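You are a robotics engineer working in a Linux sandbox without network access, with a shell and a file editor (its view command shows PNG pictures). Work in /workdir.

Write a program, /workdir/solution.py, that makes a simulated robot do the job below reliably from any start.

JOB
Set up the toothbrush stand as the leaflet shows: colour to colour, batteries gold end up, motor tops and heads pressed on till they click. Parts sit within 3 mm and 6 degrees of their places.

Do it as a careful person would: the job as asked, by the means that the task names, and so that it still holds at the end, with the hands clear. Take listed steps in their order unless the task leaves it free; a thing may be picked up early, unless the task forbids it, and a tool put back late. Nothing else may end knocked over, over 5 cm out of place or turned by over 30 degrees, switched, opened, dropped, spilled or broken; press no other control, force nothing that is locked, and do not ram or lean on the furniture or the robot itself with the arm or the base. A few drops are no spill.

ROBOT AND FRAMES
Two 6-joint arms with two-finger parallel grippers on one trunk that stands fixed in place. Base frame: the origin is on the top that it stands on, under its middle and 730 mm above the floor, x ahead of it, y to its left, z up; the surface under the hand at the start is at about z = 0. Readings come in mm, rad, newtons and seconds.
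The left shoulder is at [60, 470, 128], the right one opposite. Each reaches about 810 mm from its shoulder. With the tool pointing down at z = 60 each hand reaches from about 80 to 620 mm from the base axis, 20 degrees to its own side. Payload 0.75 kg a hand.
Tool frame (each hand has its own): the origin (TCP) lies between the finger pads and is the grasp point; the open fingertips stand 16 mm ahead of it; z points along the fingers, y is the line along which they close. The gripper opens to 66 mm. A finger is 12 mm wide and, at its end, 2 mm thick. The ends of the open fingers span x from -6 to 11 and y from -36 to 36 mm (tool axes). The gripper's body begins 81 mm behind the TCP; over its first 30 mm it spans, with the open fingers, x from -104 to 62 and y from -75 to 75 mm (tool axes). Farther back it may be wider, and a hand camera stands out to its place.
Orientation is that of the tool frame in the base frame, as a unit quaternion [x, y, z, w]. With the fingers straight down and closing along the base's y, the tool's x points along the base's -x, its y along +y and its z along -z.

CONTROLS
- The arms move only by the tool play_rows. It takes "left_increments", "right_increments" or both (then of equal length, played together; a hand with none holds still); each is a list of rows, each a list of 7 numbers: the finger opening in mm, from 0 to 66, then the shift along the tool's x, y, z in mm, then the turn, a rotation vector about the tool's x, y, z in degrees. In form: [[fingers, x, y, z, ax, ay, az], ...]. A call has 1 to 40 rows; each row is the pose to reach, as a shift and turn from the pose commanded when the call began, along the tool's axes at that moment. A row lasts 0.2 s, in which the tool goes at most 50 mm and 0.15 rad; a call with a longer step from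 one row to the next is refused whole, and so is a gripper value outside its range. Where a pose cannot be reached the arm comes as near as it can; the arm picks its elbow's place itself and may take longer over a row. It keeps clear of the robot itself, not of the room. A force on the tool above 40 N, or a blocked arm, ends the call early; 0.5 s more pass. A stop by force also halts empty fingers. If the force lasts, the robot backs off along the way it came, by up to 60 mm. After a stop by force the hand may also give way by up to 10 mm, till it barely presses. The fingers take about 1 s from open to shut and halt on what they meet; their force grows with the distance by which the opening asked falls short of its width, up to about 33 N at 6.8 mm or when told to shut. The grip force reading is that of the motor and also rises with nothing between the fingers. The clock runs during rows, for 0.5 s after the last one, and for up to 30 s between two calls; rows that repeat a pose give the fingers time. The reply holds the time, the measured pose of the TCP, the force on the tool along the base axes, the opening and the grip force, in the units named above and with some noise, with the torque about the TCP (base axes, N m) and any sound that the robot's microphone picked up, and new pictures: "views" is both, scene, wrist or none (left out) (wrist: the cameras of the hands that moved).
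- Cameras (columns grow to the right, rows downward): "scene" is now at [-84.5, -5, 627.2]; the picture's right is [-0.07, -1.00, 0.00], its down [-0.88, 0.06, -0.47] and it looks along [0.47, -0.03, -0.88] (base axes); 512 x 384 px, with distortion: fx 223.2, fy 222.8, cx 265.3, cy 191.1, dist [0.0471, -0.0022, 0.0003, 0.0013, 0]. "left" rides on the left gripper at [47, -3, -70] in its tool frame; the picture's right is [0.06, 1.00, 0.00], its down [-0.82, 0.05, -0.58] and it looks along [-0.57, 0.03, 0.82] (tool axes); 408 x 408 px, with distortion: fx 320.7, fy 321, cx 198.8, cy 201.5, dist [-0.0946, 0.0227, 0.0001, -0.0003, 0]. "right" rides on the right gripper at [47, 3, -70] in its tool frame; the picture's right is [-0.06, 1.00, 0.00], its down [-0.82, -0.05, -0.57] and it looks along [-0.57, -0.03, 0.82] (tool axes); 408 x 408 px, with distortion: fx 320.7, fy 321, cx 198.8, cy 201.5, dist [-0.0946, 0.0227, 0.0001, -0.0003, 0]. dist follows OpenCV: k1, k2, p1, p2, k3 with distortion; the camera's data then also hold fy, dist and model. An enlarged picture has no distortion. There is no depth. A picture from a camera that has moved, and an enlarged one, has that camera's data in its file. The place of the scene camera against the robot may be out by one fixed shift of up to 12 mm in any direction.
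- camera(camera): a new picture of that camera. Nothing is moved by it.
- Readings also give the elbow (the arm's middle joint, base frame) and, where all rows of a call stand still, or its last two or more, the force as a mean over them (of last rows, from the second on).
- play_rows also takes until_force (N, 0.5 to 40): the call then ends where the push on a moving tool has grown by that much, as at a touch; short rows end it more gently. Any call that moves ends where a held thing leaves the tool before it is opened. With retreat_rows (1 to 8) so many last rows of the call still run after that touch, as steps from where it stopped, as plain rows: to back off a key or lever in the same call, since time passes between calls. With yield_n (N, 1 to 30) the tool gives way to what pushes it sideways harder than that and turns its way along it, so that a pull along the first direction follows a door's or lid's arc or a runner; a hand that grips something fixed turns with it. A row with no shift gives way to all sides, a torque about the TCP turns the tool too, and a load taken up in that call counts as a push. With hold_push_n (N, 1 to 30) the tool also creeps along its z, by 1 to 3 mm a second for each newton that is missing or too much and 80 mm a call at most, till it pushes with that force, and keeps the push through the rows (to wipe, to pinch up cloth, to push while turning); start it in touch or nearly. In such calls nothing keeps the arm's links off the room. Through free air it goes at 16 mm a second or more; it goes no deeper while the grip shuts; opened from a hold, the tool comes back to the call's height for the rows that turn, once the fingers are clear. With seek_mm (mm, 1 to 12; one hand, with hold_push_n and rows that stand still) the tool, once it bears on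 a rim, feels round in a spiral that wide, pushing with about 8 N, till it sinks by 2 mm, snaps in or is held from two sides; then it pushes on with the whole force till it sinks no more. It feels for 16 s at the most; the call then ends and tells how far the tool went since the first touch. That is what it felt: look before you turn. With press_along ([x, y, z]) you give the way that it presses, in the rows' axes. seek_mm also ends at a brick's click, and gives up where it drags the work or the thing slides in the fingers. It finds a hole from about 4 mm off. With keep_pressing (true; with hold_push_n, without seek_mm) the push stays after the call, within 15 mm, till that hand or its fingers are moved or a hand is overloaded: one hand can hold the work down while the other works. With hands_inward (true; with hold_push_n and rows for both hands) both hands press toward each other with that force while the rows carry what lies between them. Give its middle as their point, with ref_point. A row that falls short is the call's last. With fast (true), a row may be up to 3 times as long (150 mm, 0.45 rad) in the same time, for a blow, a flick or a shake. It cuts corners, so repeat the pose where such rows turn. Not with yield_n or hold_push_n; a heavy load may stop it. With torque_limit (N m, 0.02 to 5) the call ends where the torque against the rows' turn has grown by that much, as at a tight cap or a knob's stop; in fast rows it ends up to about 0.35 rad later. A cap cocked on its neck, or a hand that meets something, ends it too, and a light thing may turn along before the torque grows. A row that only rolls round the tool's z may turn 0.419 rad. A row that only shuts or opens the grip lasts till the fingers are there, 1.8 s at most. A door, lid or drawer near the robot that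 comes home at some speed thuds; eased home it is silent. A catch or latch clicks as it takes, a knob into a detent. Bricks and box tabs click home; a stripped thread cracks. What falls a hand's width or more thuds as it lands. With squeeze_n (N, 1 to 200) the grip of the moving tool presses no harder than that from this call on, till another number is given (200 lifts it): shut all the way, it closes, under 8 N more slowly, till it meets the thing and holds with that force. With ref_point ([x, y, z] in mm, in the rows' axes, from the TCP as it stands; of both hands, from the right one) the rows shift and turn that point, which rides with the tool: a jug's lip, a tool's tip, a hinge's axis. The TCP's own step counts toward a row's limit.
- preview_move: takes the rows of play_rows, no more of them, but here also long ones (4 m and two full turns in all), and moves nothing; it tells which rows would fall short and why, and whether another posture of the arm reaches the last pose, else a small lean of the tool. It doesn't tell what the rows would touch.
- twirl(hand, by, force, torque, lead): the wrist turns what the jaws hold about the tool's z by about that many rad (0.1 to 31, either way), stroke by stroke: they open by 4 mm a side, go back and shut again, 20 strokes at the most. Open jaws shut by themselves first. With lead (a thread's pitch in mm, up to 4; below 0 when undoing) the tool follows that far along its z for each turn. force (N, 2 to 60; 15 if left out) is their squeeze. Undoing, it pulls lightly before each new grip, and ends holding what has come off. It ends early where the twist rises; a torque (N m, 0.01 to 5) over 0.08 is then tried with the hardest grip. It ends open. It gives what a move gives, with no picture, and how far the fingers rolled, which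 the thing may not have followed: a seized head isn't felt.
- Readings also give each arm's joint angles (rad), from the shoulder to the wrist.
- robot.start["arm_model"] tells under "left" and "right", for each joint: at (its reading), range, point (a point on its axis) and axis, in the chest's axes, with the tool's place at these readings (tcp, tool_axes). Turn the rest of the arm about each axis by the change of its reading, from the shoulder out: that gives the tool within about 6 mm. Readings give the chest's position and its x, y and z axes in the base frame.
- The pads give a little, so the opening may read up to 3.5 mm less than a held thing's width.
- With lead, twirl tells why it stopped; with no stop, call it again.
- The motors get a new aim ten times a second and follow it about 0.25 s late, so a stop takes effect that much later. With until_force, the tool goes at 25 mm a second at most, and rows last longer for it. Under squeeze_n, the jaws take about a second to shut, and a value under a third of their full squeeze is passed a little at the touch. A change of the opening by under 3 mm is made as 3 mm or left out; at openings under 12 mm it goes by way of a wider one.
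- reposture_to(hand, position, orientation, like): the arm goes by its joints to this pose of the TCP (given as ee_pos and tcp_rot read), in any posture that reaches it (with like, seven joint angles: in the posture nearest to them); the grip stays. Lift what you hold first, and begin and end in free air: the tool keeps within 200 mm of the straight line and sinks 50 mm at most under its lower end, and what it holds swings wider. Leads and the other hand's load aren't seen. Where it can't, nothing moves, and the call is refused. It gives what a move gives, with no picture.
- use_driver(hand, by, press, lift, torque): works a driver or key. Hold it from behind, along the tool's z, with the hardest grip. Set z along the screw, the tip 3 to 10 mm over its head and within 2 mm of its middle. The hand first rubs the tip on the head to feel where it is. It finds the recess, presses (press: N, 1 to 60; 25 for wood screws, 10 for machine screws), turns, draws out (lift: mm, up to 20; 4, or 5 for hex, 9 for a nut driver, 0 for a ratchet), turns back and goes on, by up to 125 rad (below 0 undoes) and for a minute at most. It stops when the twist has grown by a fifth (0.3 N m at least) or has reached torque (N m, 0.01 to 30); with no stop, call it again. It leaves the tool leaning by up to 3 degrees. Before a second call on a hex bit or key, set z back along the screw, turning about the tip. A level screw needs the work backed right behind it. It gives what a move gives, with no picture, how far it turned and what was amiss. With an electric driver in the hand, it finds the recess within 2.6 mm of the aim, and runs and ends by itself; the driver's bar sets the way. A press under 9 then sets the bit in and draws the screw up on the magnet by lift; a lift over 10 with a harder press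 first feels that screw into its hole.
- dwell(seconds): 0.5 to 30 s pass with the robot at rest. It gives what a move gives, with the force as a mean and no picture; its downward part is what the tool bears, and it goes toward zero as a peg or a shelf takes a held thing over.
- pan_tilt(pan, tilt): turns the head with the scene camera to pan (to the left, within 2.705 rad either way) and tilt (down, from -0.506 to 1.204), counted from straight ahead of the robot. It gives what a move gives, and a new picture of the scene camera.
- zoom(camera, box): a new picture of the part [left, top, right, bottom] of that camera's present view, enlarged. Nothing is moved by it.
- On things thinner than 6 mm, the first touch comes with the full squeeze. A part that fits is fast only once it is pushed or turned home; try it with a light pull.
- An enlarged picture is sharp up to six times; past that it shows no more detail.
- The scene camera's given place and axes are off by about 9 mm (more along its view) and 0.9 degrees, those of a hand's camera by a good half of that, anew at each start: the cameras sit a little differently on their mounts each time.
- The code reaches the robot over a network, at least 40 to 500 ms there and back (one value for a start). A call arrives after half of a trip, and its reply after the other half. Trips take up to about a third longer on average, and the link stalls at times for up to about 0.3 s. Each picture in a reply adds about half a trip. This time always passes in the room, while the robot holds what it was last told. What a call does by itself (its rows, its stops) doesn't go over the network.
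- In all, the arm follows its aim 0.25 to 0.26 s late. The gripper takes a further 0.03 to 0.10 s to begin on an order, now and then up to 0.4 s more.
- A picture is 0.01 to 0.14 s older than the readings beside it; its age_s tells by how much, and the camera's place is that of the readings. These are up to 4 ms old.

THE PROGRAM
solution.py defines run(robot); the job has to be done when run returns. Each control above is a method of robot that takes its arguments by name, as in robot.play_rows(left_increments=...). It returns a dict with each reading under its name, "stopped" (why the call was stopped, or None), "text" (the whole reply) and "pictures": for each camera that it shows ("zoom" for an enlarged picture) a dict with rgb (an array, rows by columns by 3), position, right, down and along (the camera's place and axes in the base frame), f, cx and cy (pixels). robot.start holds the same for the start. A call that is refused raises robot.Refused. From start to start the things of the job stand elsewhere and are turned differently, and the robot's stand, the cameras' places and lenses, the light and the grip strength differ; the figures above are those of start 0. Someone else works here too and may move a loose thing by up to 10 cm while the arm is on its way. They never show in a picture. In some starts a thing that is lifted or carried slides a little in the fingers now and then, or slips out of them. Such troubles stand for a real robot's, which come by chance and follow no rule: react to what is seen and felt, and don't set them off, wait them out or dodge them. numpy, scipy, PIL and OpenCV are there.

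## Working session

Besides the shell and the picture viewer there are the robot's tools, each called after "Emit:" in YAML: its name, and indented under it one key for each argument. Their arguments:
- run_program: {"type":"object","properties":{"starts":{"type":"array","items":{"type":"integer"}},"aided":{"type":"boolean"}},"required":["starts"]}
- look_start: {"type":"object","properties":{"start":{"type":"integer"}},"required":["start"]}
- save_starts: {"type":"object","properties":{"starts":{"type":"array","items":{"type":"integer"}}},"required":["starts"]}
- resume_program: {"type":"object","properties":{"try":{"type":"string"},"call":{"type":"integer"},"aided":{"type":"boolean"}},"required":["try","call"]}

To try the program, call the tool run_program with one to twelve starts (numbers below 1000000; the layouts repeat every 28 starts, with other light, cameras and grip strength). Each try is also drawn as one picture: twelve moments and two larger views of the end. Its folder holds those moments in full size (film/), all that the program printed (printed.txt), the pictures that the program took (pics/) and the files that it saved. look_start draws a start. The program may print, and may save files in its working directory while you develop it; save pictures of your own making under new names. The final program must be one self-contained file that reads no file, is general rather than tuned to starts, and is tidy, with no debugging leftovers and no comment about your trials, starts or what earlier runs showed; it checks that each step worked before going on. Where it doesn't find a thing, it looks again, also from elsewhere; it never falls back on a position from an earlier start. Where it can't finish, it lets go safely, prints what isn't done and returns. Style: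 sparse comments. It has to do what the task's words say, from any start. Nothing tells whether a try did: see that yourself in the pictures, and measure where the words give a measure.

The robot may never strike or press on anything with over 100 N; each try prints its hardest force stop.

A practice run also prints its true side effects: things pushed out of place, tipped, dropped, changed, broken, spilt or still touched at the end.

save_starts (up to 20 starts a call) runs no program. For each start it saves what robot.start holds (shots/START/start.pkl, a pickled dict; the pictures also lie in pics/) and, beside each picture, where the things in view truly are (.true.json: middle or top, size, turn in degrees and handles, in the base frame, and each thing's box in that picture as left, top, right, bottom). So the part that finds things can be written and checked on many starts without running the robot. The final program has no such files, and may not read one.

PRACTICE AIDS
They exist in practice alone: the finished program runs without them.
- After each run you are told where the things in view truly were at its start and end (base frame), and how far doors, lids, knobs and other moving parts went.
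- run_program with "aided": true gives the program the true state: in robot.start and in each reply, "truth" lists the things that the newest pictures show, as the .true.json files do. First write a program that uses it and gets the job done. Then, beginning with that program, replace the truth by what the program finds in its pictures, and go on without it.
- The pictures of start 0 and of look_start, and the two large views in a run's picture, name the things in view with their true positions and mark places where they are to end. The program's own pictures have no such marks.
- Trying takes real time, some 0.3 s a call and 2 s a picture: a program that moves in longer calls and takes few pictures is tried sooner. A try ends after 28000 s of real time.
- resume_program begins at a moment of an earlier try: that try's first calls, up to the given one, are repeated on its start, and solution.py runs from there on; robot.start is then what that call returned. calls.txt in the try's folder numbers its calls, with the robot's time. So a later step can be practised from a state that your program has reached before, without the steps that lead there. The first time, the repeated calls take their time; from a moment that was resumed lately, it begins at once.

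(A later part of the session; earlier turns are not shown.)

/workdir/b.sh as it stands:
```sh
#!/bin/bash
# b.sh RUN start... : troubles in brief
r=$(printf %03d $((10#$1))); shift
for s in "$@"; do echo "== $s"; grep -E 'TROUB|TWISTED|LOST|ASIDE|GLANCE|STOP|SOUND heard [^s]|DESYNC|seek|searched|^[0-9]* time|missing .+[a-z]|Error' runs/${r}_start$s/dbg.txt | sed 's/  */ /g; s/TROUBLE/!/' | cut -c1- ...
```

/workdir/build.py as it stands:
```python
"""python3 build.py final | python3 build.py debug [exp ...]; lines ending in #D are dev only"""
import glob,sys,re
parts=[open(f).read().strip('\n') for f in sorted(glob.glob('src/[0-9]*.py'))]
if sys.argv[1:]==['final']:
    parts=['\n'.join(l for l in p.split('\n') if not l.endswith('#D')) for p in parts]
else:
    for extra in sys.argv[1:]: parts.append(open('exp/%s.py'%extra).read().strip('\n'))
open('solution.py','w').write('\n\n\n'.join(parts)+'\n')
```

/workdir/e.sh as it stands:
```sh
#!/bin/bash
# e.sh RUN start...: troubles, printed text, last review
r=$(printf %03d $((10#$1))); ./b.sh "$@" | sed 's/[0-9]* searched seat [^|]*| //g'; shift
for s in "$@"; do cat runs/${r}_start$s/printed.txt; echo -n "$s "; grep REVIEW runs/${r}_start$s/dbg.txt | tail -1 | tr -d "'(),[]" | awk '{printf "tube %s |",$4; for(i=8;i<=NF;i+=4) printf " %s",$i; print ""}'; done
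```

```bash
cd /workdir && cat src/08_plan.py
```

```text
# Planning: grasps, places to set a part down on the way, and routes that keep clear.

TURNS = flat(0, 0, np.arange(24)[:, None] * 15 * DEG)
BODY = np.array(  # spheres (x, y, z, radius) round the rail, the cameras and the wrist
    [(x, y, -90, 17) for x in (-20, -2, 16) for y in range(-60, 61, 20)]
    + [(51, y, -83, 17) for y in (-6, 6)] + [(34, 0, -92, 14)]
    + [(x, y, z, 20) for x, z in ((-88, -108), (-88, -122), (-64, -112), (-40, -110))
       for y in (-9, 9)]
    + [(0, 0, z, 42) for z in (-125, -160, -200)], float)
GRASPS = {  # heights on the axis with their costs, how far the fingers pass the axis, squeeze
    "beaker": ({62: 0, 48: 0.2, 30: 1}, (9, 6), 18),
    "tube": ({88: 0, 65: 0.2, 40: 0.5}, (8, 5.5), 20),
    "handle": ({70: 0, 58: 0.2, 42: 0.4, 15: 1}, (9, 6), 30),
    "battery": ({45: 0, 36: 1, 22: 1}, (6.5, 4.6), 25),
    "top": ({21: 0, 14: 0.2, 54: 4}, (9, 6), 33),
    "head": ({13: 0, 9: 0.5}, (6.5, 4.6), 33)}
TILTS = np.r_[0, np.outer([15, 30, 40, 50, 60, 75, 90, 115, 135], [-1, 1]).ravel()] * DEG
EYE, SIGHT = np.array([47.0, 0, -70]), unit(np.array([-0.33, 0, 0.94]))
GAP = 5.0
RELAY_COST = 5.0


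class Blocked(Trouble):
    """There is no free way; nothing has been moved."""


@functools.lru_cache(64)
def hand_spheres(opening):
    """Points on the fingers and spheres round the rest of the hand, in the tool frame."""
    z = np.array([16, 11, 5, -2, -10, -18, -27, -36, -46, -58, -70])
    x0, x1, inner, outer = (np.interp(-z, [-16, 36, 50, 75], column) for column in
                            ([-1.4, -20.2, -26, -26], [8.5, 23, 30, 32],
                             [0, 5.1, 6.3, 6.3], [1.8, 23.3, 29, 32]))
    finger = [np.c_[x0 + (x1 - x0) * a, side * (opening / 2 + y), z, 0 * z]
              for a in (0, 0.5, 1) for y in (inner, outer) for side in (1, -1)]
    return np.vstack(finger + [BODY])


def grasp_width(part, grasps):
    """How wide the part is between the fingers, for tool poses in its frame."""
    height = point(grasps, PAD)[..., 2]
    if part.kind != "tube":
        return 2 * np.interp(height, *part.girth.T)
    thin, wide = (np.interp(height, TUBE[:, 0], TUBE[:, k]) for k in (1, 2))
    return 2 * np.hypot(thin * grasps[..., 0, 1], (wide + 1.5) * grasps[..., 1, 1])


def upper_side(part):
    """The direction round the axis of a lying part that faces up."""
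    up = part.pose()[2, :3]
    return np.arctan2(up[1], up[0]) if part.kind != "tube" and abs(up[2]) < 0.9 else 0


def grasp_poses(part, height, tilt, bite):
    """Tool poses in the part's frame; the fingertips pass its axis by `bite` at that height."""
    depth = (bite - 5 * np.abs(np.cos(tilt))) / np.maximum(np.abs(np.sin(tilt)), 0.01)
    tips = pose(p=[-3.5, 0, -16] + EZ * depth.clip(0, GRASPS[part.kind][1][0])[:, None])
    return pose(about(EY, tilt) @ DOWN, EZ * height[:, None]) @ tips


def grasp_costs(part, tools):
    """How badly these grasps suit the part itself."""
    across = np.abs(tools[..., 0, 1])
    tips = point(tools, PAD)[..., 2]
    sights = unit(np.array([point(tools, EYE - EZ * back) - part.spot for back in (0, 45)]))
    costs = 0.6 * np.maximum(17 - np.arccos(np.abs(sights[..., 2]).max(0)) / DEG, 0)
    if part.kind == "head":
        frontal = np.abs(unit(sights[0, ..., :2])[..., 0])
        costs += 8 * np.maximum(frontal - 0.7, 0) + 1.5 * (frontal < 0.3)
    if part.kind == "handle" and part.faced:
        costs[(across > 0.7) & (np.abs(tips - 54) < 11)] = np.inf
    if part.kind == "tube":
        costs += 2.5 * across * (tips > 45)
        aslant = np.minimum(across, np.abs(tools[..., 1, 1]))
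        costs[aslant > 0.1 + 0.3 * (tips < 45) + 0.4 * (tips < 30)] = np.inf
    for width in np.unique(grasp_width(part, tools).round()):
        at = grasp_width(part, tools).round() == width
        spheres = hand_spheres(width)
        spheres = spheres[spheres[:, 2] < -5]
        points = apply(tools[at], spheres[:, :3])
        gaps = np.min([block_distance(block, points) for block in part.shape.blocks], 0)
        costs[at] += np.where((gaps - spheres[:, 3]).min(1) < -0.5, np.inf, 0)
    return costs


def grasp_table(part):
    """The usual grasps of the part, by variant and azimuth, with their costs."""
    heights, bites, _ = GRASPS[part.kind]
    *variants, costs = np.array([
        (height, tilt, bite, cost + 0.7 * (bite != bites[0]))
        for (height, cost), tilt, bite in itertools.product(heights.items(), TILTS, bites)
        if bite == bites[0] or abs(tilt) > 35 * DEG]).T
    tools = TURNS @ flat(0, 0, upper_side(part)) @ grasp_poses(part, *variants)[:, None]
    return tools, costs[:, None] + grasp_costs(part, tools)


def odd_grasps(part, shares):
    """Grasps from rows of six numbers, 0 to 1. They may be askew: the part yields as they shut."""
    heights, (deep, shallow), _ = GRASPS[part.kind]
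    top = max(height for height, cost in heights.items() if cost < 2)
    low, high = np.array([(7, -2.4, shallow - 1, -3.3, -0.7, -3), (top, 2.4, deep, 3.3, 0.7, 3)])
    height, tilt, bite, azimuth, skew, aside = (low + (high - low) * shares).T
    tools = flat(0, 0, upper_side(part) + azimuth[:, None]) @ grasp_poses(part, height, tilt, bite)
    up, pads = part.pose()[2, :3], pose(p=point(tools, PAD))
    at = (tools[:, :3, 2] @ up < -0.3) & (np.abs(tools[:, :3, 1] @ up) < 0.6)
    costs = np.where(at, np.abs(height - part.shape.middle[2]) / 30 + (deep - bite) ** 2 / 6
                     + 3 * np.abs(skew) + np.abs(aside) / 3, np.inf)
    costs[at] += grasp_costs(part, tools[at])
    return pads @ pose(about(up, skew)) @ inverse(pads) @ tools @ pose(p=EY * aside[:, None]), costs


def opening_for(part, grasps):
    """An opening with which the fingers pass all that the part has above the grasp."""
    width = grasp_width(part, grasps)
    across, along = np.abs(grasps[..., 0, 1]), np.abs(grasps[..., 1, 1])
    passes = np.abs(grasps[..., 2, 2]) > 0.8
    skew = np.arcsin(np.abs(grasps[..., 2, 1]).clip(0, 0.8))
    if part.kind == "head":
        width = np.maximum(width, 2 * (10.5 * across + 7 * along) * passes + 2)
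    if part.kind == "tube":
        width = np.maximum(width, 43 * along * passes)
    width = width / np.cos(skew) + 25 * np.maximum(np.tan(skew) - 0.05, 0)
    return np.minimum(np.ceil(width / 2 + GAP - 1e-6) * 2, FULL_OPENING)


class Planner:
    def __init__(self, scene):
        self.scene = scene
        self.shunned = []

    def room(self, points, radii, but=()):
        """The least distance of each row of spheres from the table and all that stands on it."""
        radii, most = np.broadcast_to(radii, points.shape[:-1]), 20.0
        room = np.minimum(points[..., 2] - radii + 1.5, most)
        room = np.minimum(room, self.scene.far_edge - points[..., 0] - radii)
        near = points[..., 2] - radii < 220 + most
        for thing in self.scene.known(but):
            corners = apply(thing.pose(), thing.shape.corners[::4])
            low, high = corners.min(0) - most - 5, corners.max(0) + most + 5
            at = near.copy() if thing is not self.scene.leaflet else np.ones_like(near)
            for k in range(3):
                at &= (points[..., k] + radii > low[k]) & (points[..., k] - radii < high[k])
            if at.any():
                gap = thing.distance(points[at]) - radii[at] + 1.5 * (thing in self.scene.boards)
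                room[at] = np.minimum(room[at], gap - 4 * (thing is self.scene.leaflet))
        at = points[..., 0] - radii < 180 + most
        for block in self.scene.own:  # the robot keeps a margin of its own from its body
            gap = block_distance(block, points[at]) - radii[at]
            room[at] = np.minimum(room[at], np.maximum(gap / 2 - 3, gap - 12))
        return room.min(-1)

    def hand_room(self, tools, opening, but=()):
        spheres = hand_spheres(opening)
        return self.room(apply(tools, spheres[:, :3]), spheres[:, 3], but)

    @staticmethod
    def posture_cost(hand, tools, lift=45, slack=0):
        cost = 0
        for T in (tools, moved(tools, EZ * lift)):
            q = hand.solve(T)
            elbow, roll, pitch, spin = np.moveaxis(q[..., 2:], -1, 0)
            x, y, _ = np.moveaxis(point(T, -EZ * HAND), -1, 0)
            margin = np.minimum(np.minimum(q - LOW, HIGH - q).min(-1), pitch - 12 * DEG)
            bad = (elbow < STRETCHED + (4 - slack) / 100) | (margin < (8 - slack) * DEG) \
                | (x < -5 * slack)
            strain = np.array([2 * (1.06 - elbow), 2 * (25 * DEG - margin), 2 * (0.7 - pitch),
                               (100 - x) / 40, (abs(y) - 560) / 25]).clip(0).sum(0)
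            cost = cost + np.where(bad, np.inf, strain + 0.15 * roll ** 2 + 0.02 * spin ** 2)
        return cost

    def tool_costs(self, tools, openings, but, base=0, slack=0):
        """For each hand, the cost of having the tool at these poses; `slack` eases the limits."""
        costs = np.full((2,) + tools.shape[:-2], np.inf)
        at = np.isfinite(base + np.zeros(tools.shape[:-2])) & (tools[..., 2, 2] < 0.05 + slack / 30)
        at &= point(tools, (-30, 0, -95))[..., 2] > 40 - 2 * slack
        costs[:, at] = [self.posture_cost(hand, tools[at], slack=slack) for hand in self.scene.arms]
        openings = np.broadcast_to(openings, at.shape)
        for opening in np.unique(openings[at]):
            at = np.isfinite(costs).any(0) & (openings == opening)
            if at.any():
                room = self.hand_room(tools[at], opening, but)
                cramp = 12 / np.maximum(room, 1) ** 1.5 + 2 * np.maximum(1 - room, 0)
                costs[:, at] += np.where(room > 1.5 - slack, cramp, np.inf)
        return costs

    def spots(self, part, goal):
        """Free places on flat ground: near the part, near its goal and between the arms."""
        scene = self.scene
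        grid = np.mgrid[145:471:15, -440:561:15, :1].reshape(3, -1).T.astype(float)
        grid = grid[scene.on_table(grid, 60)]
        span = part.girth[:, 1].max() + 12
        grid[:, 2] = scene.ground(grid)
        grid = grid[(scene.ground(grid, span) == scene.ground(grid, -span))
                    & (grid[:, 2] < PLATE_Z)]
        gaps = [block_distance(block, grid + EZ * 60) for block in scene.own]
        for thing in scene.known([part]):
            if thing in scene.boards:
                local = apply(inverse(thing.pose()), grid + EZ * 14)
                gaps += [block_distance(block, local) + 25 for block in thing.shape.blocks[1:]]
            else:
                gaps.append(thing.distance(grid + EZ * 14).clip(0, 120))
        room = np.min(gaps, 0)
        for spot in self.shunned[-3:]:
            room[np.linalg.norm(grid - spot, axis=1) < 70] = 0
        here, there = part.pose()[:3, 3], goal[:3, 3]
        spots = []
        for anchor in (here, (here + there) / 2, there, (200, 0, 0), (220, 120, 0), (220, -120, 0)):
            merit = np.where(room > span + 12, room.clip(0, 90), -np.inf) \
                - 0.25 * np.linalg.norm(grid - anchor, axis=1)
            if np.isfinite(merit.max()):
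                spots.append(grid[merit.argmax()])
                room[np.linalg.norm(grid - spots[-1], axis=1) < 50] = 0
        return spots

    def taking_costs(self, part, grasps, base, but, slack=0):
        """For each hand, the cost of these grasps of the part where it is now."""
        tools = part.pose() @ grasps
        costs = self.tool_costs(tools, opening_for(part, grasps), but, base, slack) + base

        def apart(T):
            return np.linalg.norm(tools[..., :3, :3] - T[:3, :3], axis=(-2, -1))

        costs += [0.05 * apart(hand.pose()) for hand in self.scene.arms]
        return costs + sum(3 * (apart(failed) < 0.5) for failed in part.shunned)

    def plan_twist(self, part, stroke):
        """The best grasp for turning a part where it stands, in the form that plan() gives."""
        grasps, base = grasp_table(part)
        after = self.tool_costs(part.pose() @ stroke @ grasps, opening_for(part, grasps),
                                [part], base)
        costs = self.taking_costs(part, grasps, base, [part]) + 0.2 * after
        if part.kind == "head":
            costs += insertion_cost(part, grasps)
        else:
            costs += 3 + 2 * grasps[..., 2, 2] + unit(point(grasps, EYE)[..., :2])[..., 0]
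        k, v, a = np.unravel_index(costs.argmin(), costs.shape)
        return costs.min(), self.scene.arms[k], grasps[v, a], None

    def plan_freeing(self, part):
        """The best grasp for just getting a hemmed-in part out, in the form that plan() gives."""
        rng = np.random.default_rng(0)
        shares = rng.random((30000, 6))
        for width in (0.08, 0.04, 0.02, 0):
            grasps, base = odd_grasps(part, shares)
            costs = self.taking_costs(part, grasps, base, [part], 1)
            best = shares[np.argsort(costs.min(0))[:40]]
            noise = rng.normal(size=(1600, 6)) * [2, 0.5, 3, 0.3, 1.5, 3] * width
            shares = np.vstack([best, best.repeat(40, 0) + noise]).clip(0, 1)
        k, n = np.unravel_index(costs.argmin(), costs.shape)
        return costs.min(), self.scene.arms[k], grasps[n], None

    def plan(self, part, goal, aside=False, ignore=()):
        """The cheapest way to bring the part to the goal; with `aside`, via some free place.

        Returns the cost, the hand, the grasp, and the poses to go on to, each with the cost
        that is left from there. The first of these poses are the goal's TURNS.
        """
        but = [part, *ignore]
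        grasps, base = grasp_table(part)
        openings = opening_for(part, grasps)
        tilt = np.arctan2(grasps[:, 0, 2, 0], -grasps[:, 0, 2, 2])[:, None]
        take = self.taking_costs(part, grasps, base, but)
        if not np.isfinite(take).any():
            return np.inf, None, None, None
        rolled = (np.arange(24)[:, None] + np.arange(24)) % 24
        poses, tables, left = [], [], []

        def add(T, extra, cost_left):
            usable = np.where(np.isfinite(base).any(1), 0, np.inf)[:, None]
            costs = self.tool_costs(T @ grasps, openings, but, usable)
            poses.append(T @ TURNS)
            tables.append(np.moveaxis((costs + extra)[..., rolled], 2, 0))
            left.append(np.full(24, float(cost_left)))

        def best():
            for _ in range(3):
                held = np.array([(t + v[:, None, None, None]).min(0) for t, v in zip(tables, left)])
                for t, v in list(zip(tables, left))[1:]:
                    np.minimum(v, (t + base + held.min(0)).min((1, 2, 3)) + RELAY_COST, out=v)
            total = take + held[int(aside):].min(0, initial=np.inf)
            k, v, a = np.unravel_index(total.argmin(), take.shape)
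            rest = np.concatenate([left[0] + (np.inf if aside else 0)] + left[1:])
            return total.min(), self.scene.arms[k], grasps[v, a], (np.vstack(poses), rest)

        add(goal, insertion_cost(part, grasps), 0)
        step = 12 if part.kind == "tube" else 1 if part.kind in ("beaker", "battery", "top") else 24
        left[0][np.arange(24) % step > 0] = np.inf
        if best()[0] < RELAY_COST + 1.5:
            return best()
        spots, unknown = self.spots(part, goal), 4 * RELAY_COST if aside else np.inf
        for spot in spots:
            add(pose(p=spot), 0.3 * tilt ** 2, unknown)
        if best()[0] > 3 * RELAY_COST + aside * RELAY_COST:
            for spot, heading in itertools.product(spots[:3], TURNS[::3]):
                add(lying(part, heading, spot), 1.0, unknown + RELAY_COST)
        return best()

    def way_out(self, T, opening):
        """The direction in which the open hand comes free best: back along the fingers, or up."""
        ways = unit(np.array([-T[:3, 2], EZ - T[:3, 2], EZ]))
        tools = moved(T, ways[:, None] * np.arange(8, 50, 8)[:, None])
        room = self.hand_room(tools, opening).min(1).clip(None, 6) - [0, 0.5, 1]
        room -= 20 * np.isinf([self.posture_cost(hand, tools[:, -1], 0)
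                               for hand in self.scene.arms]).all(0)
        return ways[room.argmax()]

    def hover(self, hand, T, way, opening):
        """The pose on the way to the grasp T for a first look, with the fingers still free."""
        tools = moved(T, way * np.arange(45, 95, 15)[:, None])
        merit = self.hand_room(tools, opening).clip(None, 11) - np.arange(len(tools))
        return tools[np.argmax(merit - 30 * np.isinf(self.posture_cost(hand, tools, 0)))]

    def clearing(self, hand, T, opening, other):
        """The nearest pose on the way out from T where the hand may rise and change its opening."""
        ways = unit(np.array([-T[:3, 2], EZ - T[:3, 2], EZ]))
        openings = np.unique(np.linspace(opening, other, 4).round())

        def headroom(tools):
            above = moved(tools[..., None, :, :], EZ * np.arange(0, 130, 16)[:, None])
            return np.min([self.hand_room(above, width).min(-1) for width in openings], 0)

        if headroom(T) > 4:
            return T
        far = np.arange(0, 150, 10)
        tools = moved(T, ways[:, None] * far[:, None])
        passing = np.minimum.accumulate(self.hand_room(tools, round(opening)), 1)
        merit = headroom(tools).clip(-6, 6) + 4 * passing.clip(None, 2) - far / 50 \
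            - 30 * (far > 0) * np.isinf(self.posture_cost(hand, tools, 0, 3))
        return tools[np.unravel_index(merit.argmax(), merit.shape)]

    @staticmethod
    def carried(hand, opening):
        """The spheres of the hand, as it is and at another opening, and of what it holds."""
        spheres = np.vstack([hand_spheres(round(width)) for width in (hand.opening, opening)])
        spheres = np.unique(spheres, axis=0)
        if hand.held:
            beads, radii = hand.held.beads()
            spheres = np.vstack([spheres, np.c_[apply(hand.held.local, beads), radii * 1.2 + 1]])
        return spheres

    def route(self, hand, T, opening):
        """Joint readings for a way to the tool pose T that keeps clear of everything."""
        spheres, start = self.carried(hand, opening), hand.pose()

        def raised(T, lift):
            T = moved(T, EZ * lift)
            x, y, z = point(T, -EZ * HAND) - hand.mount[:3, 3]
            excess = np.hypot(x, y) - np.sqrt(max(578 ** 2 - z * z, 1))
            return moved(T, -unit(np.array([x, y, 0])) * max(excess, 0)) if lift else T

        def between(a, b, detour):
            stops = [a] + [np.r_[aloft[:3], q[3:]] for q in (a, b) if detour] + [b]
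            return np.vstack([np.linspace(q, r, 2 + int(np.abs(r - q).max() / 0.03))[1:]
                              for q, r in zip(stops, stops[1:])])

        ways, aloft = [], hand.solve(pose(DOWN, (280, hand.sign * 220, 250)))
        heights = (0, 30, 70, 120, 180)
        for detour, *lifts in sorted(itertools.product((0, 400), heights, heights), key=sum):
            if detour and any(ample > -8 and least > -0.5 for ample, least, _ in ways):
                break
            a, b = raised(start, lifts[0]), raised(T, lifts[1])
            path = np.vstack([hand.line(a), between(hand.solve(a), hand.solve(b), detour),
                              hand.line(T, b)])
            path = np.vstack([hand.q, np.clip(path, LOW + 2 * DEG, HIGH - 2 * DEG)])
            if np.abs(np.diff(path, axis=0)).max() > 0.5:
                continue
            frames = [hand.parent.pose() @ F for F in links(path + hand.offset())]
            points = apply(frames[-1], spheres[:, :3])
            room = self.room(points, spheres[:, 3], [hand.held])
            forearm = apply(frames[2], EX * [[150], [200], [250]])
            room = np.minimum(room, self.room(forearm, 38, [hand.held]))
            gone = np.r_[0, np.cumsum(np.linalg.norm(np.diff(points, axis=0), axis=2).max(1))]
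            need = np.minimum(room[0] + 0.15 * (gone - 30).clip(0),
                              room[-1] + 0.15 * (gone[-1] - gone - 30).clip(0))
            ways.append(((room - need.clip(None, 16)).min(),
                         (room - need.clip(None, 2)).min(), path))
            if ways[-1][0] > -1:
                return path
        _, least, path = max(ways, key=lambda way: way[0] + 3 * min(way[1], 0),
                             default=(0, -9, None))
        if least < -1.5:
            note('route', len(ways), least, start[:3, 3], T[:3, 3])  #D
            raise Blocked("no free way for the " + hand.side + " hand")
        return path

    def viewpoint(self, at, side=None, busy=None, shunned=(), ranges=(165, 210)):
        """A hand and a tool pose from which its camera sees a point, if given from that side."""
        best = np.inf, None, None
        around, tilt, far = (v.ravel() for v in np.meshgrid(
            np.arange(24) * 15 * DEG, np.array([10, -5, -20]) * DEG, ranges))
        R = about(EZ, around) @ about(EY, tilt) @ DOWN
        sight = R @ SIGHT
        tools = pose(R, at - sight * far[:, None] - R @ EYE)
        room = self.hand_room(tools, FULL_OPENING)
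        cost = np.where(room > 15, far / 200, np.inf)
        steps = at - sight[:, None] * np.arange(35, 140, 8)[:, None]
        cost += 3 * (self.room(steps, 0, self.scene.boards) < 8)
        if side is not None:
            cost += 6 * (1 + unit(sight * [1, 1, 0]) @ side) + 3 * (1 + sight @ side)
        for T in shunned:
            alike = unit(sight * [1, 1, 0]) @ unit(T[:3, :3] @ SIGHT * [1, 1, 0])
            cost += 5 * np.maximum(alike - 0.5, 0)
        for hand in self.scene.arms:
            costs = cost + self.posture_cost(hand, tools, 0) + 0.2 * (hand is not busy)
            if costs.min() < best[0]:
                best = costs.min(), hand, tools[costs.argmin()]
        return best[1:]


def lying(part, heading, spot):
    """The pose of a part that lies on its side at a spot."""
    slope = 0.053 * (part.kind == "beaker")
    T = heading @ pose(turn(EY * (np.pi / 2 - slope))) @ flat(0, 0, np.pi - upper_side(part))
    half = part.shape.middle[2]
    return moved(T, spot + EZ * (part.girth[:, 1].max() - slope * half) - T[:3, 2] * half)


def insertion_cost(part, grasps):
    """A tool that is near the part's axis pushes straight, and its camera has to see the seat."""
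    tilt = np.arctan2(grasps[..., 2, 0], -grasps[..., 2, 2])
    cost = (tilt / (30 * DEG)) ** 2 * {"top": 2.5, "head": 1.5}.get(part.kind, 0.6)
    x, _, z = np.moveaxis(point(inverse(grasps), -6 * EZ) - EYE, -1, 0)
    cost += (np.maximum(np.abs(np.arctan2(-x, z) - 35 * DEG) - 22 * DEG, 0) / (4 * DEG)) ** 2
    if part.kind == "handle":
        cost += 0.6 * (1 + unit(point(grasps, EYE)[..., :2])[..., 0])
    if part.kind == "top":
        cost += np.where(point(grasps, PAD)[..., 2] > 35, np.inf, 0)
    return cost + 3 * np.maximum(tilt, 0)
```

Emit:
run_program:
  starts: [113,115,116,117,118,119]

```text
start 113: the program ran to its end; ended at 1262 s after 717 calls; force stops 0; side effects: none; picture: runs/059_start113/film.png
truly, at the start (base frame, mm): red brush handle middle [388.0, 366.0, 47.0], turned -128.0 degrees; black brush battery middle [384.0, 322.0, 33.0], turned -32.0 degrees; yellow brush handle middle [357.0, 429.0, 47.0], turned -136.0 degrees; black brush battery middle [248.0, 325.0, 33.0], turned -133.0 degrees; green brush handle middle [288.0, 245.0, 47.0], turned 150.0 degrees; black brush battery middle [352.0, 305.0, 33.0], turned 171.0 degrees; blue brush handle middle [295.0, 420.0, 47.0], turned -70.0 degrees; black brush battery middle [474.0, 339.0, 7.0], turned -90.0 degrees; orange rinse beaker middle [478.0, 245.0, 42.0], turned 105.0 degrees; teal toothpaste tube middle [437.0, -209.0, 63.0], turned 72.0 degrees; red motor top middle [409.0, -266.0, 21.0], turned -133.0 degrees; red brush head middle [263.0, -261.0, 41.0], turned -90.0 degrees; yellow motor top middle [371.0, -61.0, 18.0], turned 142.0 degrees; yellow brush head middle [263.0, -207.0, 41.0], turned -90.0 degrees; green motor top middle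 [316.0, -149.0, 21.0], turned 163.0 degrees; green brush head middle [263.0, -153.0, 41.0], turned -90.0 degrees
truly, at the end (base frame, mm): red brush handle middle [291.0, 161.0, 55.0], turned -90.0 degrees; black brush battery middle [291.0, 107.0, 83.0], turned -39.0 degrees; yellow brush handle middle [291.0, 107.0, 55.0], turned -90.0 degrees; black brush battery middle [291.0, 161.0, 83.0], turned -141.0 degrees; green brush handle middle [291.0, 53.0, 55.0], turned -90.0 degrees; black brush battery middle [292.0, 53.0, 83.0], turned 169.0 degrees; blue brush handle middle [292.0, -1.0, 55.0], turned -93.0 degrees; black brush battery middle [292.0, -1.0, 83.0], turned -145.0 degrees; orange rinse beaker middle [352.0, 134.0, 54.0], turned -46.0 degrees; teal toothpaste tube middle [354.0, 27.0, 71.0], turned 88.0 degrees; red motor top middle [291.0, 161.0, 124.0], turned 81.0 degrees; red brush head middle [289.0, 161.0, 171.0], turned -92.0 degrees; yellow motor top middle [291.0, 107.0, 124.0], turned -111.0 degrees; yellow brush head middle [289.0, 107.0, 171.0], turned -91.0 degrees; green motor top middle [291.0, 53.0, 124.0], turned -43.0 degrees; green brush head middle [290.0, 53.0, 171.0], turned -92.0 degrees

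start 115: the program ran to its end; ended at 1508 s after 860 calls; force stops 0; side effects: none; picture: runs/059_start115/film.png
truly, at the start (base frame, mm): red brush handle middle [292.0, 210.0, 47.0], turned -104.0 degrees; black brush battery middle [392.0, 248.0, 33.0], turned -44.0 degrees; yellow brush handle middle [398.0, 312.0, 47.0], turned -78.0 degrees; black brush battery middle [297.0, 360.0, 25.0], turned 21.0 degrees; green brush handle middle [321.0, 95.0, 28.0], turned -129.0 degrees; black brush battery middle [297.0, 256.0, 33.0], turned -101.0 degrees; blue brush handle middle [296.0, 295.0, 47.0], turned 123.0 degrees; black brush battery middle [426.0, 260.0, 33.0], turned 161.0 degrees; orange rinse beaker middle [392.0, 176.0, 46.0], turned -105.0 degrees; teal toothpaste tube middle [403.0, -190.0, 63.0], turned -96.0 degrees; red motor top middle [382.0, -380.0, 21.0], turned -180.0 degrees; red brush head middle [257.0, -350.0, 41.0], turned -91.0 degrees; yellow motor top middle [154.0, -223.0, 13.0], turned -7.0 degrees; yellow brush head middle [258.0, -296.0, 41.0], turned -91.0 degrees; green motor top middle [352.0, -268.0, 21.0], turned 56.0 degrees; green brush head middle [259.0, -242.0, 41.0], turned -91.0 degrees
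truly, at the end (base frame, mm): red brush handle middle [291.0, 61.0, 55.0], turned -92.0 degrees; black brush battery middle [290.0, -48.0, 83.0], turned -113.0 degrees; yellow brush handle middle [291.0, 7.0, 55.0], turned -87.0 degrees; green brush handle middle [290.0, -47.0, 55.0], turned -88.0 degrees; black brush battery middle [291.0, 61.0, 83.0], turned -100.0 degrees; blue brush handle middle [291.0, -101.0, 55.0], turned -89.0 degrees; orange rinse beaker middle [353.0, 34.0, 54.0], turned -114.0 degrees; teal toothpaste tube middle [352.0, -74.0, 71.0], turned -90.0 degrees; red motor top middle [291.0, 61.0, 124.0], turned 102.0 degrees; red brush head middle [289.0, 61.0, 171.0], turned -90.0 degrees; yellow motor top middle [291.0, 7.0, 124.0], turned -119.0 degrees; yellow brush head middle [289.0, 7.0, 171.0], turned -89.0 degrees; green motor top middle [290.0, -47.0, 124.0], turned -89.0 degrees; green brush head middle [289.0, -47.0, 171.0], turned -91.0 degrees; blue motor top middle [291.0, -101.0, 124.0], turned -48.0 degrees; blue brush head middle [290.0, -101.0, 171.0], turned -90.0 degrees

start 116: the program ran to its end; ended at 1214 s after 701 calls; force stops 0; side effects: none; picture: runs/059_start116/film.png
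truly, at the start (base frame, mm): red brush handle middle [292.0, 374.0, 47.0], turned 73.0 degrees; black brush battery middle [290.0, 451.0, 33.0], turned 12.0 degrees; yellow brush handle middle [387.0, 553.0, 13.0], turned -4.0 degrees; black brush battery middle [206.0, 453.0, 33.0], turned 14.0 degrees; green brush handle middle [186.0, 324.0, 47.0], turned -57.0 degrees; black brush battery middle [198.0, 384.0, 33.0], turned -15.0 degrees; blue brush handle middle [351.0, 455.0, 47.0], turned 51.0 degrees; black brush battery middle [322.0, 282.0, 33.0], turned -16.0 degrees; orange rinse beaker middle [253.0, 308.0, 46.0], turned 14.0 degrees; teal toothpaste tube middle [332.0, -224.0, 63.0], turned 58.0 degrees; red motor top middle [432.0, -102.0, 13.0], turned 142.0 degrees; red brush head middle [199.0, -200.0, 41.0], turned -93.0 degrees; yellow motor top middle [450.0, -152.0, 13.0], turned 167.0 degrees; yellow brush head middle [202.0, -146.0, 41.0], turned -93.0 degrees; green motor top middle [319.0, -104.0, 21.0], turned -177.0 degrees; green brush head middle [205.0, -93.0, 41.0], turned -93.0 degrees
truly, at the end (base frame, mm): red brush handle middle [241.0, 211.0, 55.0], turned -90.0 degrees; black brush battery middle [241.0, 211.0, 83.0], turned 12.0 degrees; yellow brush handle middle [241.0, 157.0, 55.0], turned -92.0 degrees; green brush handle middle [241.0, 103.0, 55.0], turned -88.0 degrees; blue brush handle middle [241.0, 49.0, 55.0], turned -89.0 degrees; black brush battery middle [242.0, 157.0, 83.0], turned -26.0 degrees; orange rinse beaker middle [303.0, 185.0, 54.0], turned 3.0 degrees; teal toothpaste tube middle [303.0, 77.0, 71.0], turned 91.0 degrees; red motor top middle [241.0, 211.0, 124.0], turned -108.0 degrees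; red brush head middle [239.0, 211.0, 171.0], turned -90.0 degrees; yellow motor top middle [241.0, 157.0, 124.0], turned 6.0 degrees; yellow brush head middle [240.0, 157.0, 171.0], turned -92.0 degrees; green motor top middle [241.0, 103.0, 124.0], turned -125.0 degrees; green brush head middle [240.0, 103.0, 171.0], turned -87.0 degrees; blue motor top middle [241.0, 49.0, 124.0], turned -16.0 degrees; blue brush head middle [239.0, 49.0, 171.0], turned -90.0 degrees

start 117: the program ran to its end; ended at 1268 s after 784 calls; force stops 0; side effects: none; picture: runs/059_start117/film.png
truly, at the start (base frame, mm): red brush handle middle [280.0, 213.0, 47.0], turned -90.0 degrees; black brush battery middle [310.0, 285.0, 33.0], turned 144.0 degrees; yellow brush handle middle [280.0, 321.0, 47.0], turned -90.0 degrees; black brush battery middle [329.0, 231.0, 33.0], turned -13.0 degrees; green brush handle middle [274.0, 97.0, 27.0], turned -20.0 degrees; black brush battery middle [255.0, 284.0, 33.0], turned 151.0 degrees; blue brush handle middle [352.0, 305.0, 47.0], turned -57.0 degrees; black brush battery middle [297.0, 149.0, 33.0], turned -14.0 degrees; orange rinse beaker middle [363.0, 158.0, 46.0], turned 21.0 degrees; teal toothpaste tube middle [311.0, -363.0, 63.0], turned -74.0 degrees; red motor top middle [359.0, -345.0, 21.0], turned 74.0 degrees; red brush head middle [213.0, -361.0, 41.0], turned -90.0 degrees; yellow motor top middle [447.0, -306.0, 13.0], turned 141.0 degrees; yellow brush head middle [213.0, -307.0, 41.0], turned -90.0 degrees; green motor top middle [305.0, -310.0, 21.0], turned -109.0 degrees; green brush head middle [213.0, -253.0, 41.0], turned -90.0 degrees
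truly, at the end (base frame, mm): red brush handle middle [241.0, 61.0, 55.0], turned -88.0 degrees; black brush battery middle [241.0, 60.0, 83.0], turned 131.0 degrees; yellow brush handle middle [241.0, 7.0, 55.0], turned -90.0 degrees; black brush battery middle [241.0, 7.0, 83.0], turned -20.0 degrees; green brush handle middle [241.0, -47.0, 55.0], turned -88.0 degrees; blue brush handle middle [241.0, -101.0, 55.0], turned -91.0 degrees; orange rinse beaker middle [303.0, 34.0, 54.0], turned 18.0 degrees; teal toothpaste tube middle [302.0, -74.0, 71.0], turned -90.0 degrees; red motor top middle [241.0, 61.0, 124.0], turned 100.0 degrees; red brush head middle [240.0, 61.0, 171.0], turned -87.0 degrees; yellow motor top middle [241.0, 7.0, 124.0], turned 63.0 degrees; yellow brush head middle [239.0, 7.0, 171.0], turned -90.0 degrees; green motor top middle [241.0, -47.0, 124.0], turned -1.0 degrees; green brush head middle [239.0, -47.0, 171.0], turned -90.0 degrees; blue motor top middle [241.0, -101.0, 124.0], turned -55.0 degrees; blue brush head middle [240.0, -101.0, 171.0], turned -93.0 degrees

start 118: the program ran to its end; ended at 1178 s after 780 calls; force stops 0; side effects: none; picture: runs/059_start118/film.png
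truly, at the start (base frame, mm): red brush handle middle [280.0, 313.0, 47.0], turned -90.0 degrees; black brush battery middle [232.0, 430.0, 33.0], turned -63.0 degrees; yellow brush handle middle [326.0, 498.0, 13.0], turned 173.0 degrees; black brush battery middle [351.0, 397.0, 33.0], turned -102.0 degrees; green brush handle middle [260.0, 235.0, 47.0], turned 28.0 degrees; black brush battery middle [283.0, 404.0, 33.0], turned -12.0 degrees; blue brush handle middle [280.0, 367.0, 47.0], turned -90.0 degrees; black brush battery middle [381.0, 253.0, 33.0], turned -174.0 degrees; orange rinse beaker middle [372.0, 329.0, 46.0], turned -99.0 degrees; teal toothpaste tube middle [162.0, -63.0, 55.0], turned -121.0 degrees; red motor top middle [391.0, -23.0, 13.0], turned -153.0 degrees; red brush head middle [222.0, -252.0, 41.0], turned -95.0 degrees; yellow motor top middle [455.0, -254.0, 13.0], turned 130.0 degrees; yellow brush head middle [227.0, -198.0, 41.0], turned -95.0 degrees; green motor top middle [309.0, -138.0, 21.0], turned -175.0 degrees; green brush head middle [232.0, -144.0, 41.0], turned -95.0 degrees
truly, at the end (base frame, mm): red brush handle middle [241.0, 161.0, 55.0], turned -91.0 degrees; yellow brush handle middle [241.0, 107.0, 55.0], turned -91.0 degrees; black brush battery middle [241.0, 107.0, 83.0], turned -111.0 degrees; green brush handle middle [241.0, 53.0, 55.0], turned -89.0 degrees; blue brush handle middle [241.0, -1.0, 55.0], turned -90.0 degrees; black brush battery middle [241.0, 54.0, 83.0], turned 178.0 degrees; orange rinse beaker middle [303.0, 134.0, 54.0], turned -117.0 degrees; teal toothpaste tube middle [303.0, 27.0, 71.0], turned -90.0 degrees; red motor top middle [241.0, 161.0, 124.0], turned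 -99.0 degrees; red brush head middle [239.0, 161.0, 171.0], turned -92.0 degrees; yellow motor top middle [241.0, 107.0, 124.0], turned -170.0 degrees; yellow brush head middle [239.0, 107.0, 171.0], turned -92.0 degrees; green motor top middle [241.0, 53.0, 124.0], turned -132.0 degrees; green brush head middle [240.0, 53.0, 172.0], turned -91.0 degrees; blue motor top middle [241.0, -1.0, 124.0], turned -137.0 degrees; blue brush head middle [239.0, -1.0, 171.0], turned -89.0 degrees

start 119: the program ran to its end; ended at 1509 s after 885 calls; force stops 0; side effects: none; picture: runs/059_start119/film.png
truly, at the start (base frame, mm): red brush handle middle [280.0, 213.0, 47.0], turned -90.0 degrees; black brush battery middle [243.0, 210.0, 33.0], turned 62.0 degrees; yellow brush handle middle [341.0, 328.0, 47.0], turned -30.0 degrees; black brush battery middle [263.0, 248.0, 33.0], turned 109.0 degrees; green brush handle middle [444.0, 314.0, 13.0], turned 87.0 degrees; black brush battery middle [227.0, 348.0, 33.0], turned 176.0 degrees; blue brush handle middle [284.0, 336.0, 47.0], turned -70.0 degrees; black brush battery middle [269.0, 120.0, 25.0], turned 82.0 degrees; orange rinse beaker middle [385.0, 180.0, 46.0], turned 137.0 degrees; teal toothpaste tube middle [285.0, -355.0, 63.0], turned -166.0 degrees; red motor top middle [342.0, -143.0, 13.0], turned 97.0 degrees; red brush head middle [213.0, -361.0, 41.0], turned -90.0 degrees; yellow motor top middle [359.0, -380.0, 21.0], turned -123.0 degrees; yellow brush head middle [213.0, -307.0, 41.0], turned -90.0 degrees; green motor top middle [381.0, -44.0, 13.0], turned 96.0 degrees; green brush head middle [213.0, -253.0, 41.0], turned -90.0 degrees
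truly, at the end (base frame, mm): red brush handle middle [241.0, 61.0, 55.0], turned -90.0 degrees; yellow brush handle middle [241.0, 7.0, 55.0], turned -89.0 degrees; black brush battery middle [241.0, -101.0, 83.0], turned 31.0 degrees; green brush handle middle [241.0, -47.0, 55.0], turned -90.0 degrees; blue brush handle middle [241.0, -101.0, 55.0], turned -88.0 degrees; black brush battery middle [240.0, -47.0, 83.0], turned 153.0 degrees; orange rinse beaker middle [303.0, 35.0, 54.0], turned 124.0 degrees; teal toothpaste tube middle [303.0, -75.0, 71.0], turned 90.0 degrees; red motor top middle [241.0, 61.0, 124.0], turned -49.0 degrees; red brush head middle [240.0, 61.0, 171.0], turned -94.0 degrees; yellow motor top middle [241.0, 7.0, 124.0], turned -89.0 degrees; yellow brush head middle [240.0, 7.0, 171.0], turned -91.0 degrees; green motor top middle [241.0, -47.0, 124.0], turned 145.0 degrees; green brush head middle [239.0, -47.0, 171.0], turned -89.0 degrees; blue motor top middle [241.0, -101.0, 124.0], turned 145.0 degrees; blue brush head middle [240.0, -101.0, 171.0], turned -86.0 degrees
```

```bash
cd /workdir && ./e.sh 59 113 115 116 117 118 119 2>&1 | cut -c1-220 | tail -90
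```

```text
== 113
384 searched True 128 | (+1) 716 TWISTED blue handle [-0.3 4.4] [-2.6 2.5] | 717 time 1093 | 
== 115
159 ! nowhere to put the green handle | 262 STOPPED stopped in row 5 (left hand): the held thing left the tool; the commanded pose | 262 ! stopped in row 5 (left hand): the held thing left the tool; the commanded pose is
== 116
(+1) 701 time 1075 | 
== 117
661 TWISTED green handle [-4.1] [0.1] | 784 time 1277 | 
== 118
779 TWISTED green handle [-0.9 -5.3] [ 0.8 -3.2] | 780 time 1184 | 
== 119
20 survey 1 missing ['battery'] | 36 seek battery False 8 | (+38) 712 TWISTED blue handle [-4.] [3.3] | 885 time 1334 | 
113 tube -2.2 | 0.8 -0.5 -1.0 -0.3 -1.5 -2.1 -2.4 4.4
115 tube 0.5 | 2.7 2.3 -2.0 -3.3 5.5 1.4 -4.0 -6.0
116 tube 1.2 | -0.6 -1.0 2.3 1.5 0.2 -1.2 2.7 0.1
117 tube 0.3 | 2.0 0.5 1.5 -0.9 3.6 -0.2 -0.5 -3.1
118 tube 0.8 | -0.3 -1.3 -0.9 0.6 -0.9 -1.1 -5.3 0.9
119 tube 0.6 | 0.1 0.5 0.3 1.8 -2.4 -0.8 1.4 3.3
```

```bash
cd /workdir && diff -r src src_bak16 && echo same; cat lint.py; wc -l src/*
```

```text
same
import ast,re,collections,subprocess
subprocess.run(['python3','build.py','final'])
src=open('solution.py').read(); tree=ast.parse(src); L=src.split('\n')
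print(len(L),'lines; comments',sum('#' in l for l in L),'; lengths >100:',sum(len(l)>100 for l in L),'>110:',sum(len(l)>110 for l in L),'>120:',sum(len(l)>120 for l in L))
for i,l in enumerate(L,1):
    if len(l)>110: print(i,len(l),l.strip()[:60])
    if l!=l.rstrip() or re.search(r'note\(|DEBUG|snap\(|checkpoint|traceback|pickle|open\(',l): print('!!',i,l)
loads=collections.Counter()
for n in ast.walk(tree):
    if isinstance(n,ast.Name) and isinstance(n.ctx,ast.Load): loads[n.id]+=1
    if isinstance(n,ast.Attribute) and isinstance(n.ctx,ast.Load): loads[n.attr]+=1
for n in ast.walk(tree):
    if isinstance(n,(ast.FunctionDef,ast.ClassDef)) and not loads[n.name] and not n.name.startswith('__'): print('unused def',n.name)
    if isinstance(n,ast.Attribute) and isinstance(n.ctx,ast.Store) and not loads[n.attr]: print('unused attr',n.attr)
    if isinstance(n,(ast.Import,ast.ImportFrom)):
        for a in n.names:
            if not loads[a.asname or a.name]: print('unused import',a.name)
    if isinstance(n,ast.FunctionDef):
        used={m.id for m in ast.walk(n) if isinstance(m,ast.Name) and isinstance(m.ctx,ast.Load)}
        for m in ast.walk(n):
            if isinstance(m,ast.Name) and isinstance(m.ctx,ast.Store) and m.id not in used and m.id!='_': print('unused local',n.name,m.id,m.lineno)
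        for a in n.args.args:
            if a.arg not in used: print('unused arg',n.name,a.arg)
for n in tree.body:
    if isinstance(n,ast.Assign):
        for m in ast.walk(n):
            if isinstance(m,ast.Name) and isinstance(m.ctx,ast.Store) and not loads[m.id]: print('unused global',m.id)
# defaults never overridden
calls=collections.defaultdict(list)
for n in ast.walk(tree):
    if isinstance(n,ast.Call): calls[getattr(n.func,'attr',getattr(n.func,'id',None))].append(n)
for n in ast.walk(tree):
    if isinstance(n,ast.FunctionDef) and n.args.defaults and n.name!='__init__':
        names=[a.arg for a in n.args.args if a.arg!='self']
        for k in range(len(names)-len(n.args.defaults),len(names)):
            if not any(len(c.args)>k or any(isinstance(a,ast.Starred) for a in c.args) or names[k] in [w.arg for w in c.keywords] for c in calls[n.name]): print('default never given',n.name,names[k])
    96 src/01_base.py
   224 src/02_shapes.py
   328 src/03_vision.py
    78 src/04_belief.py
   129 src/05_arm.py
   598 src/06_scene.py
   239 src/07_hand.py
   428 src/08_plan.py
   768 src/09_job.py
  2888 total
```

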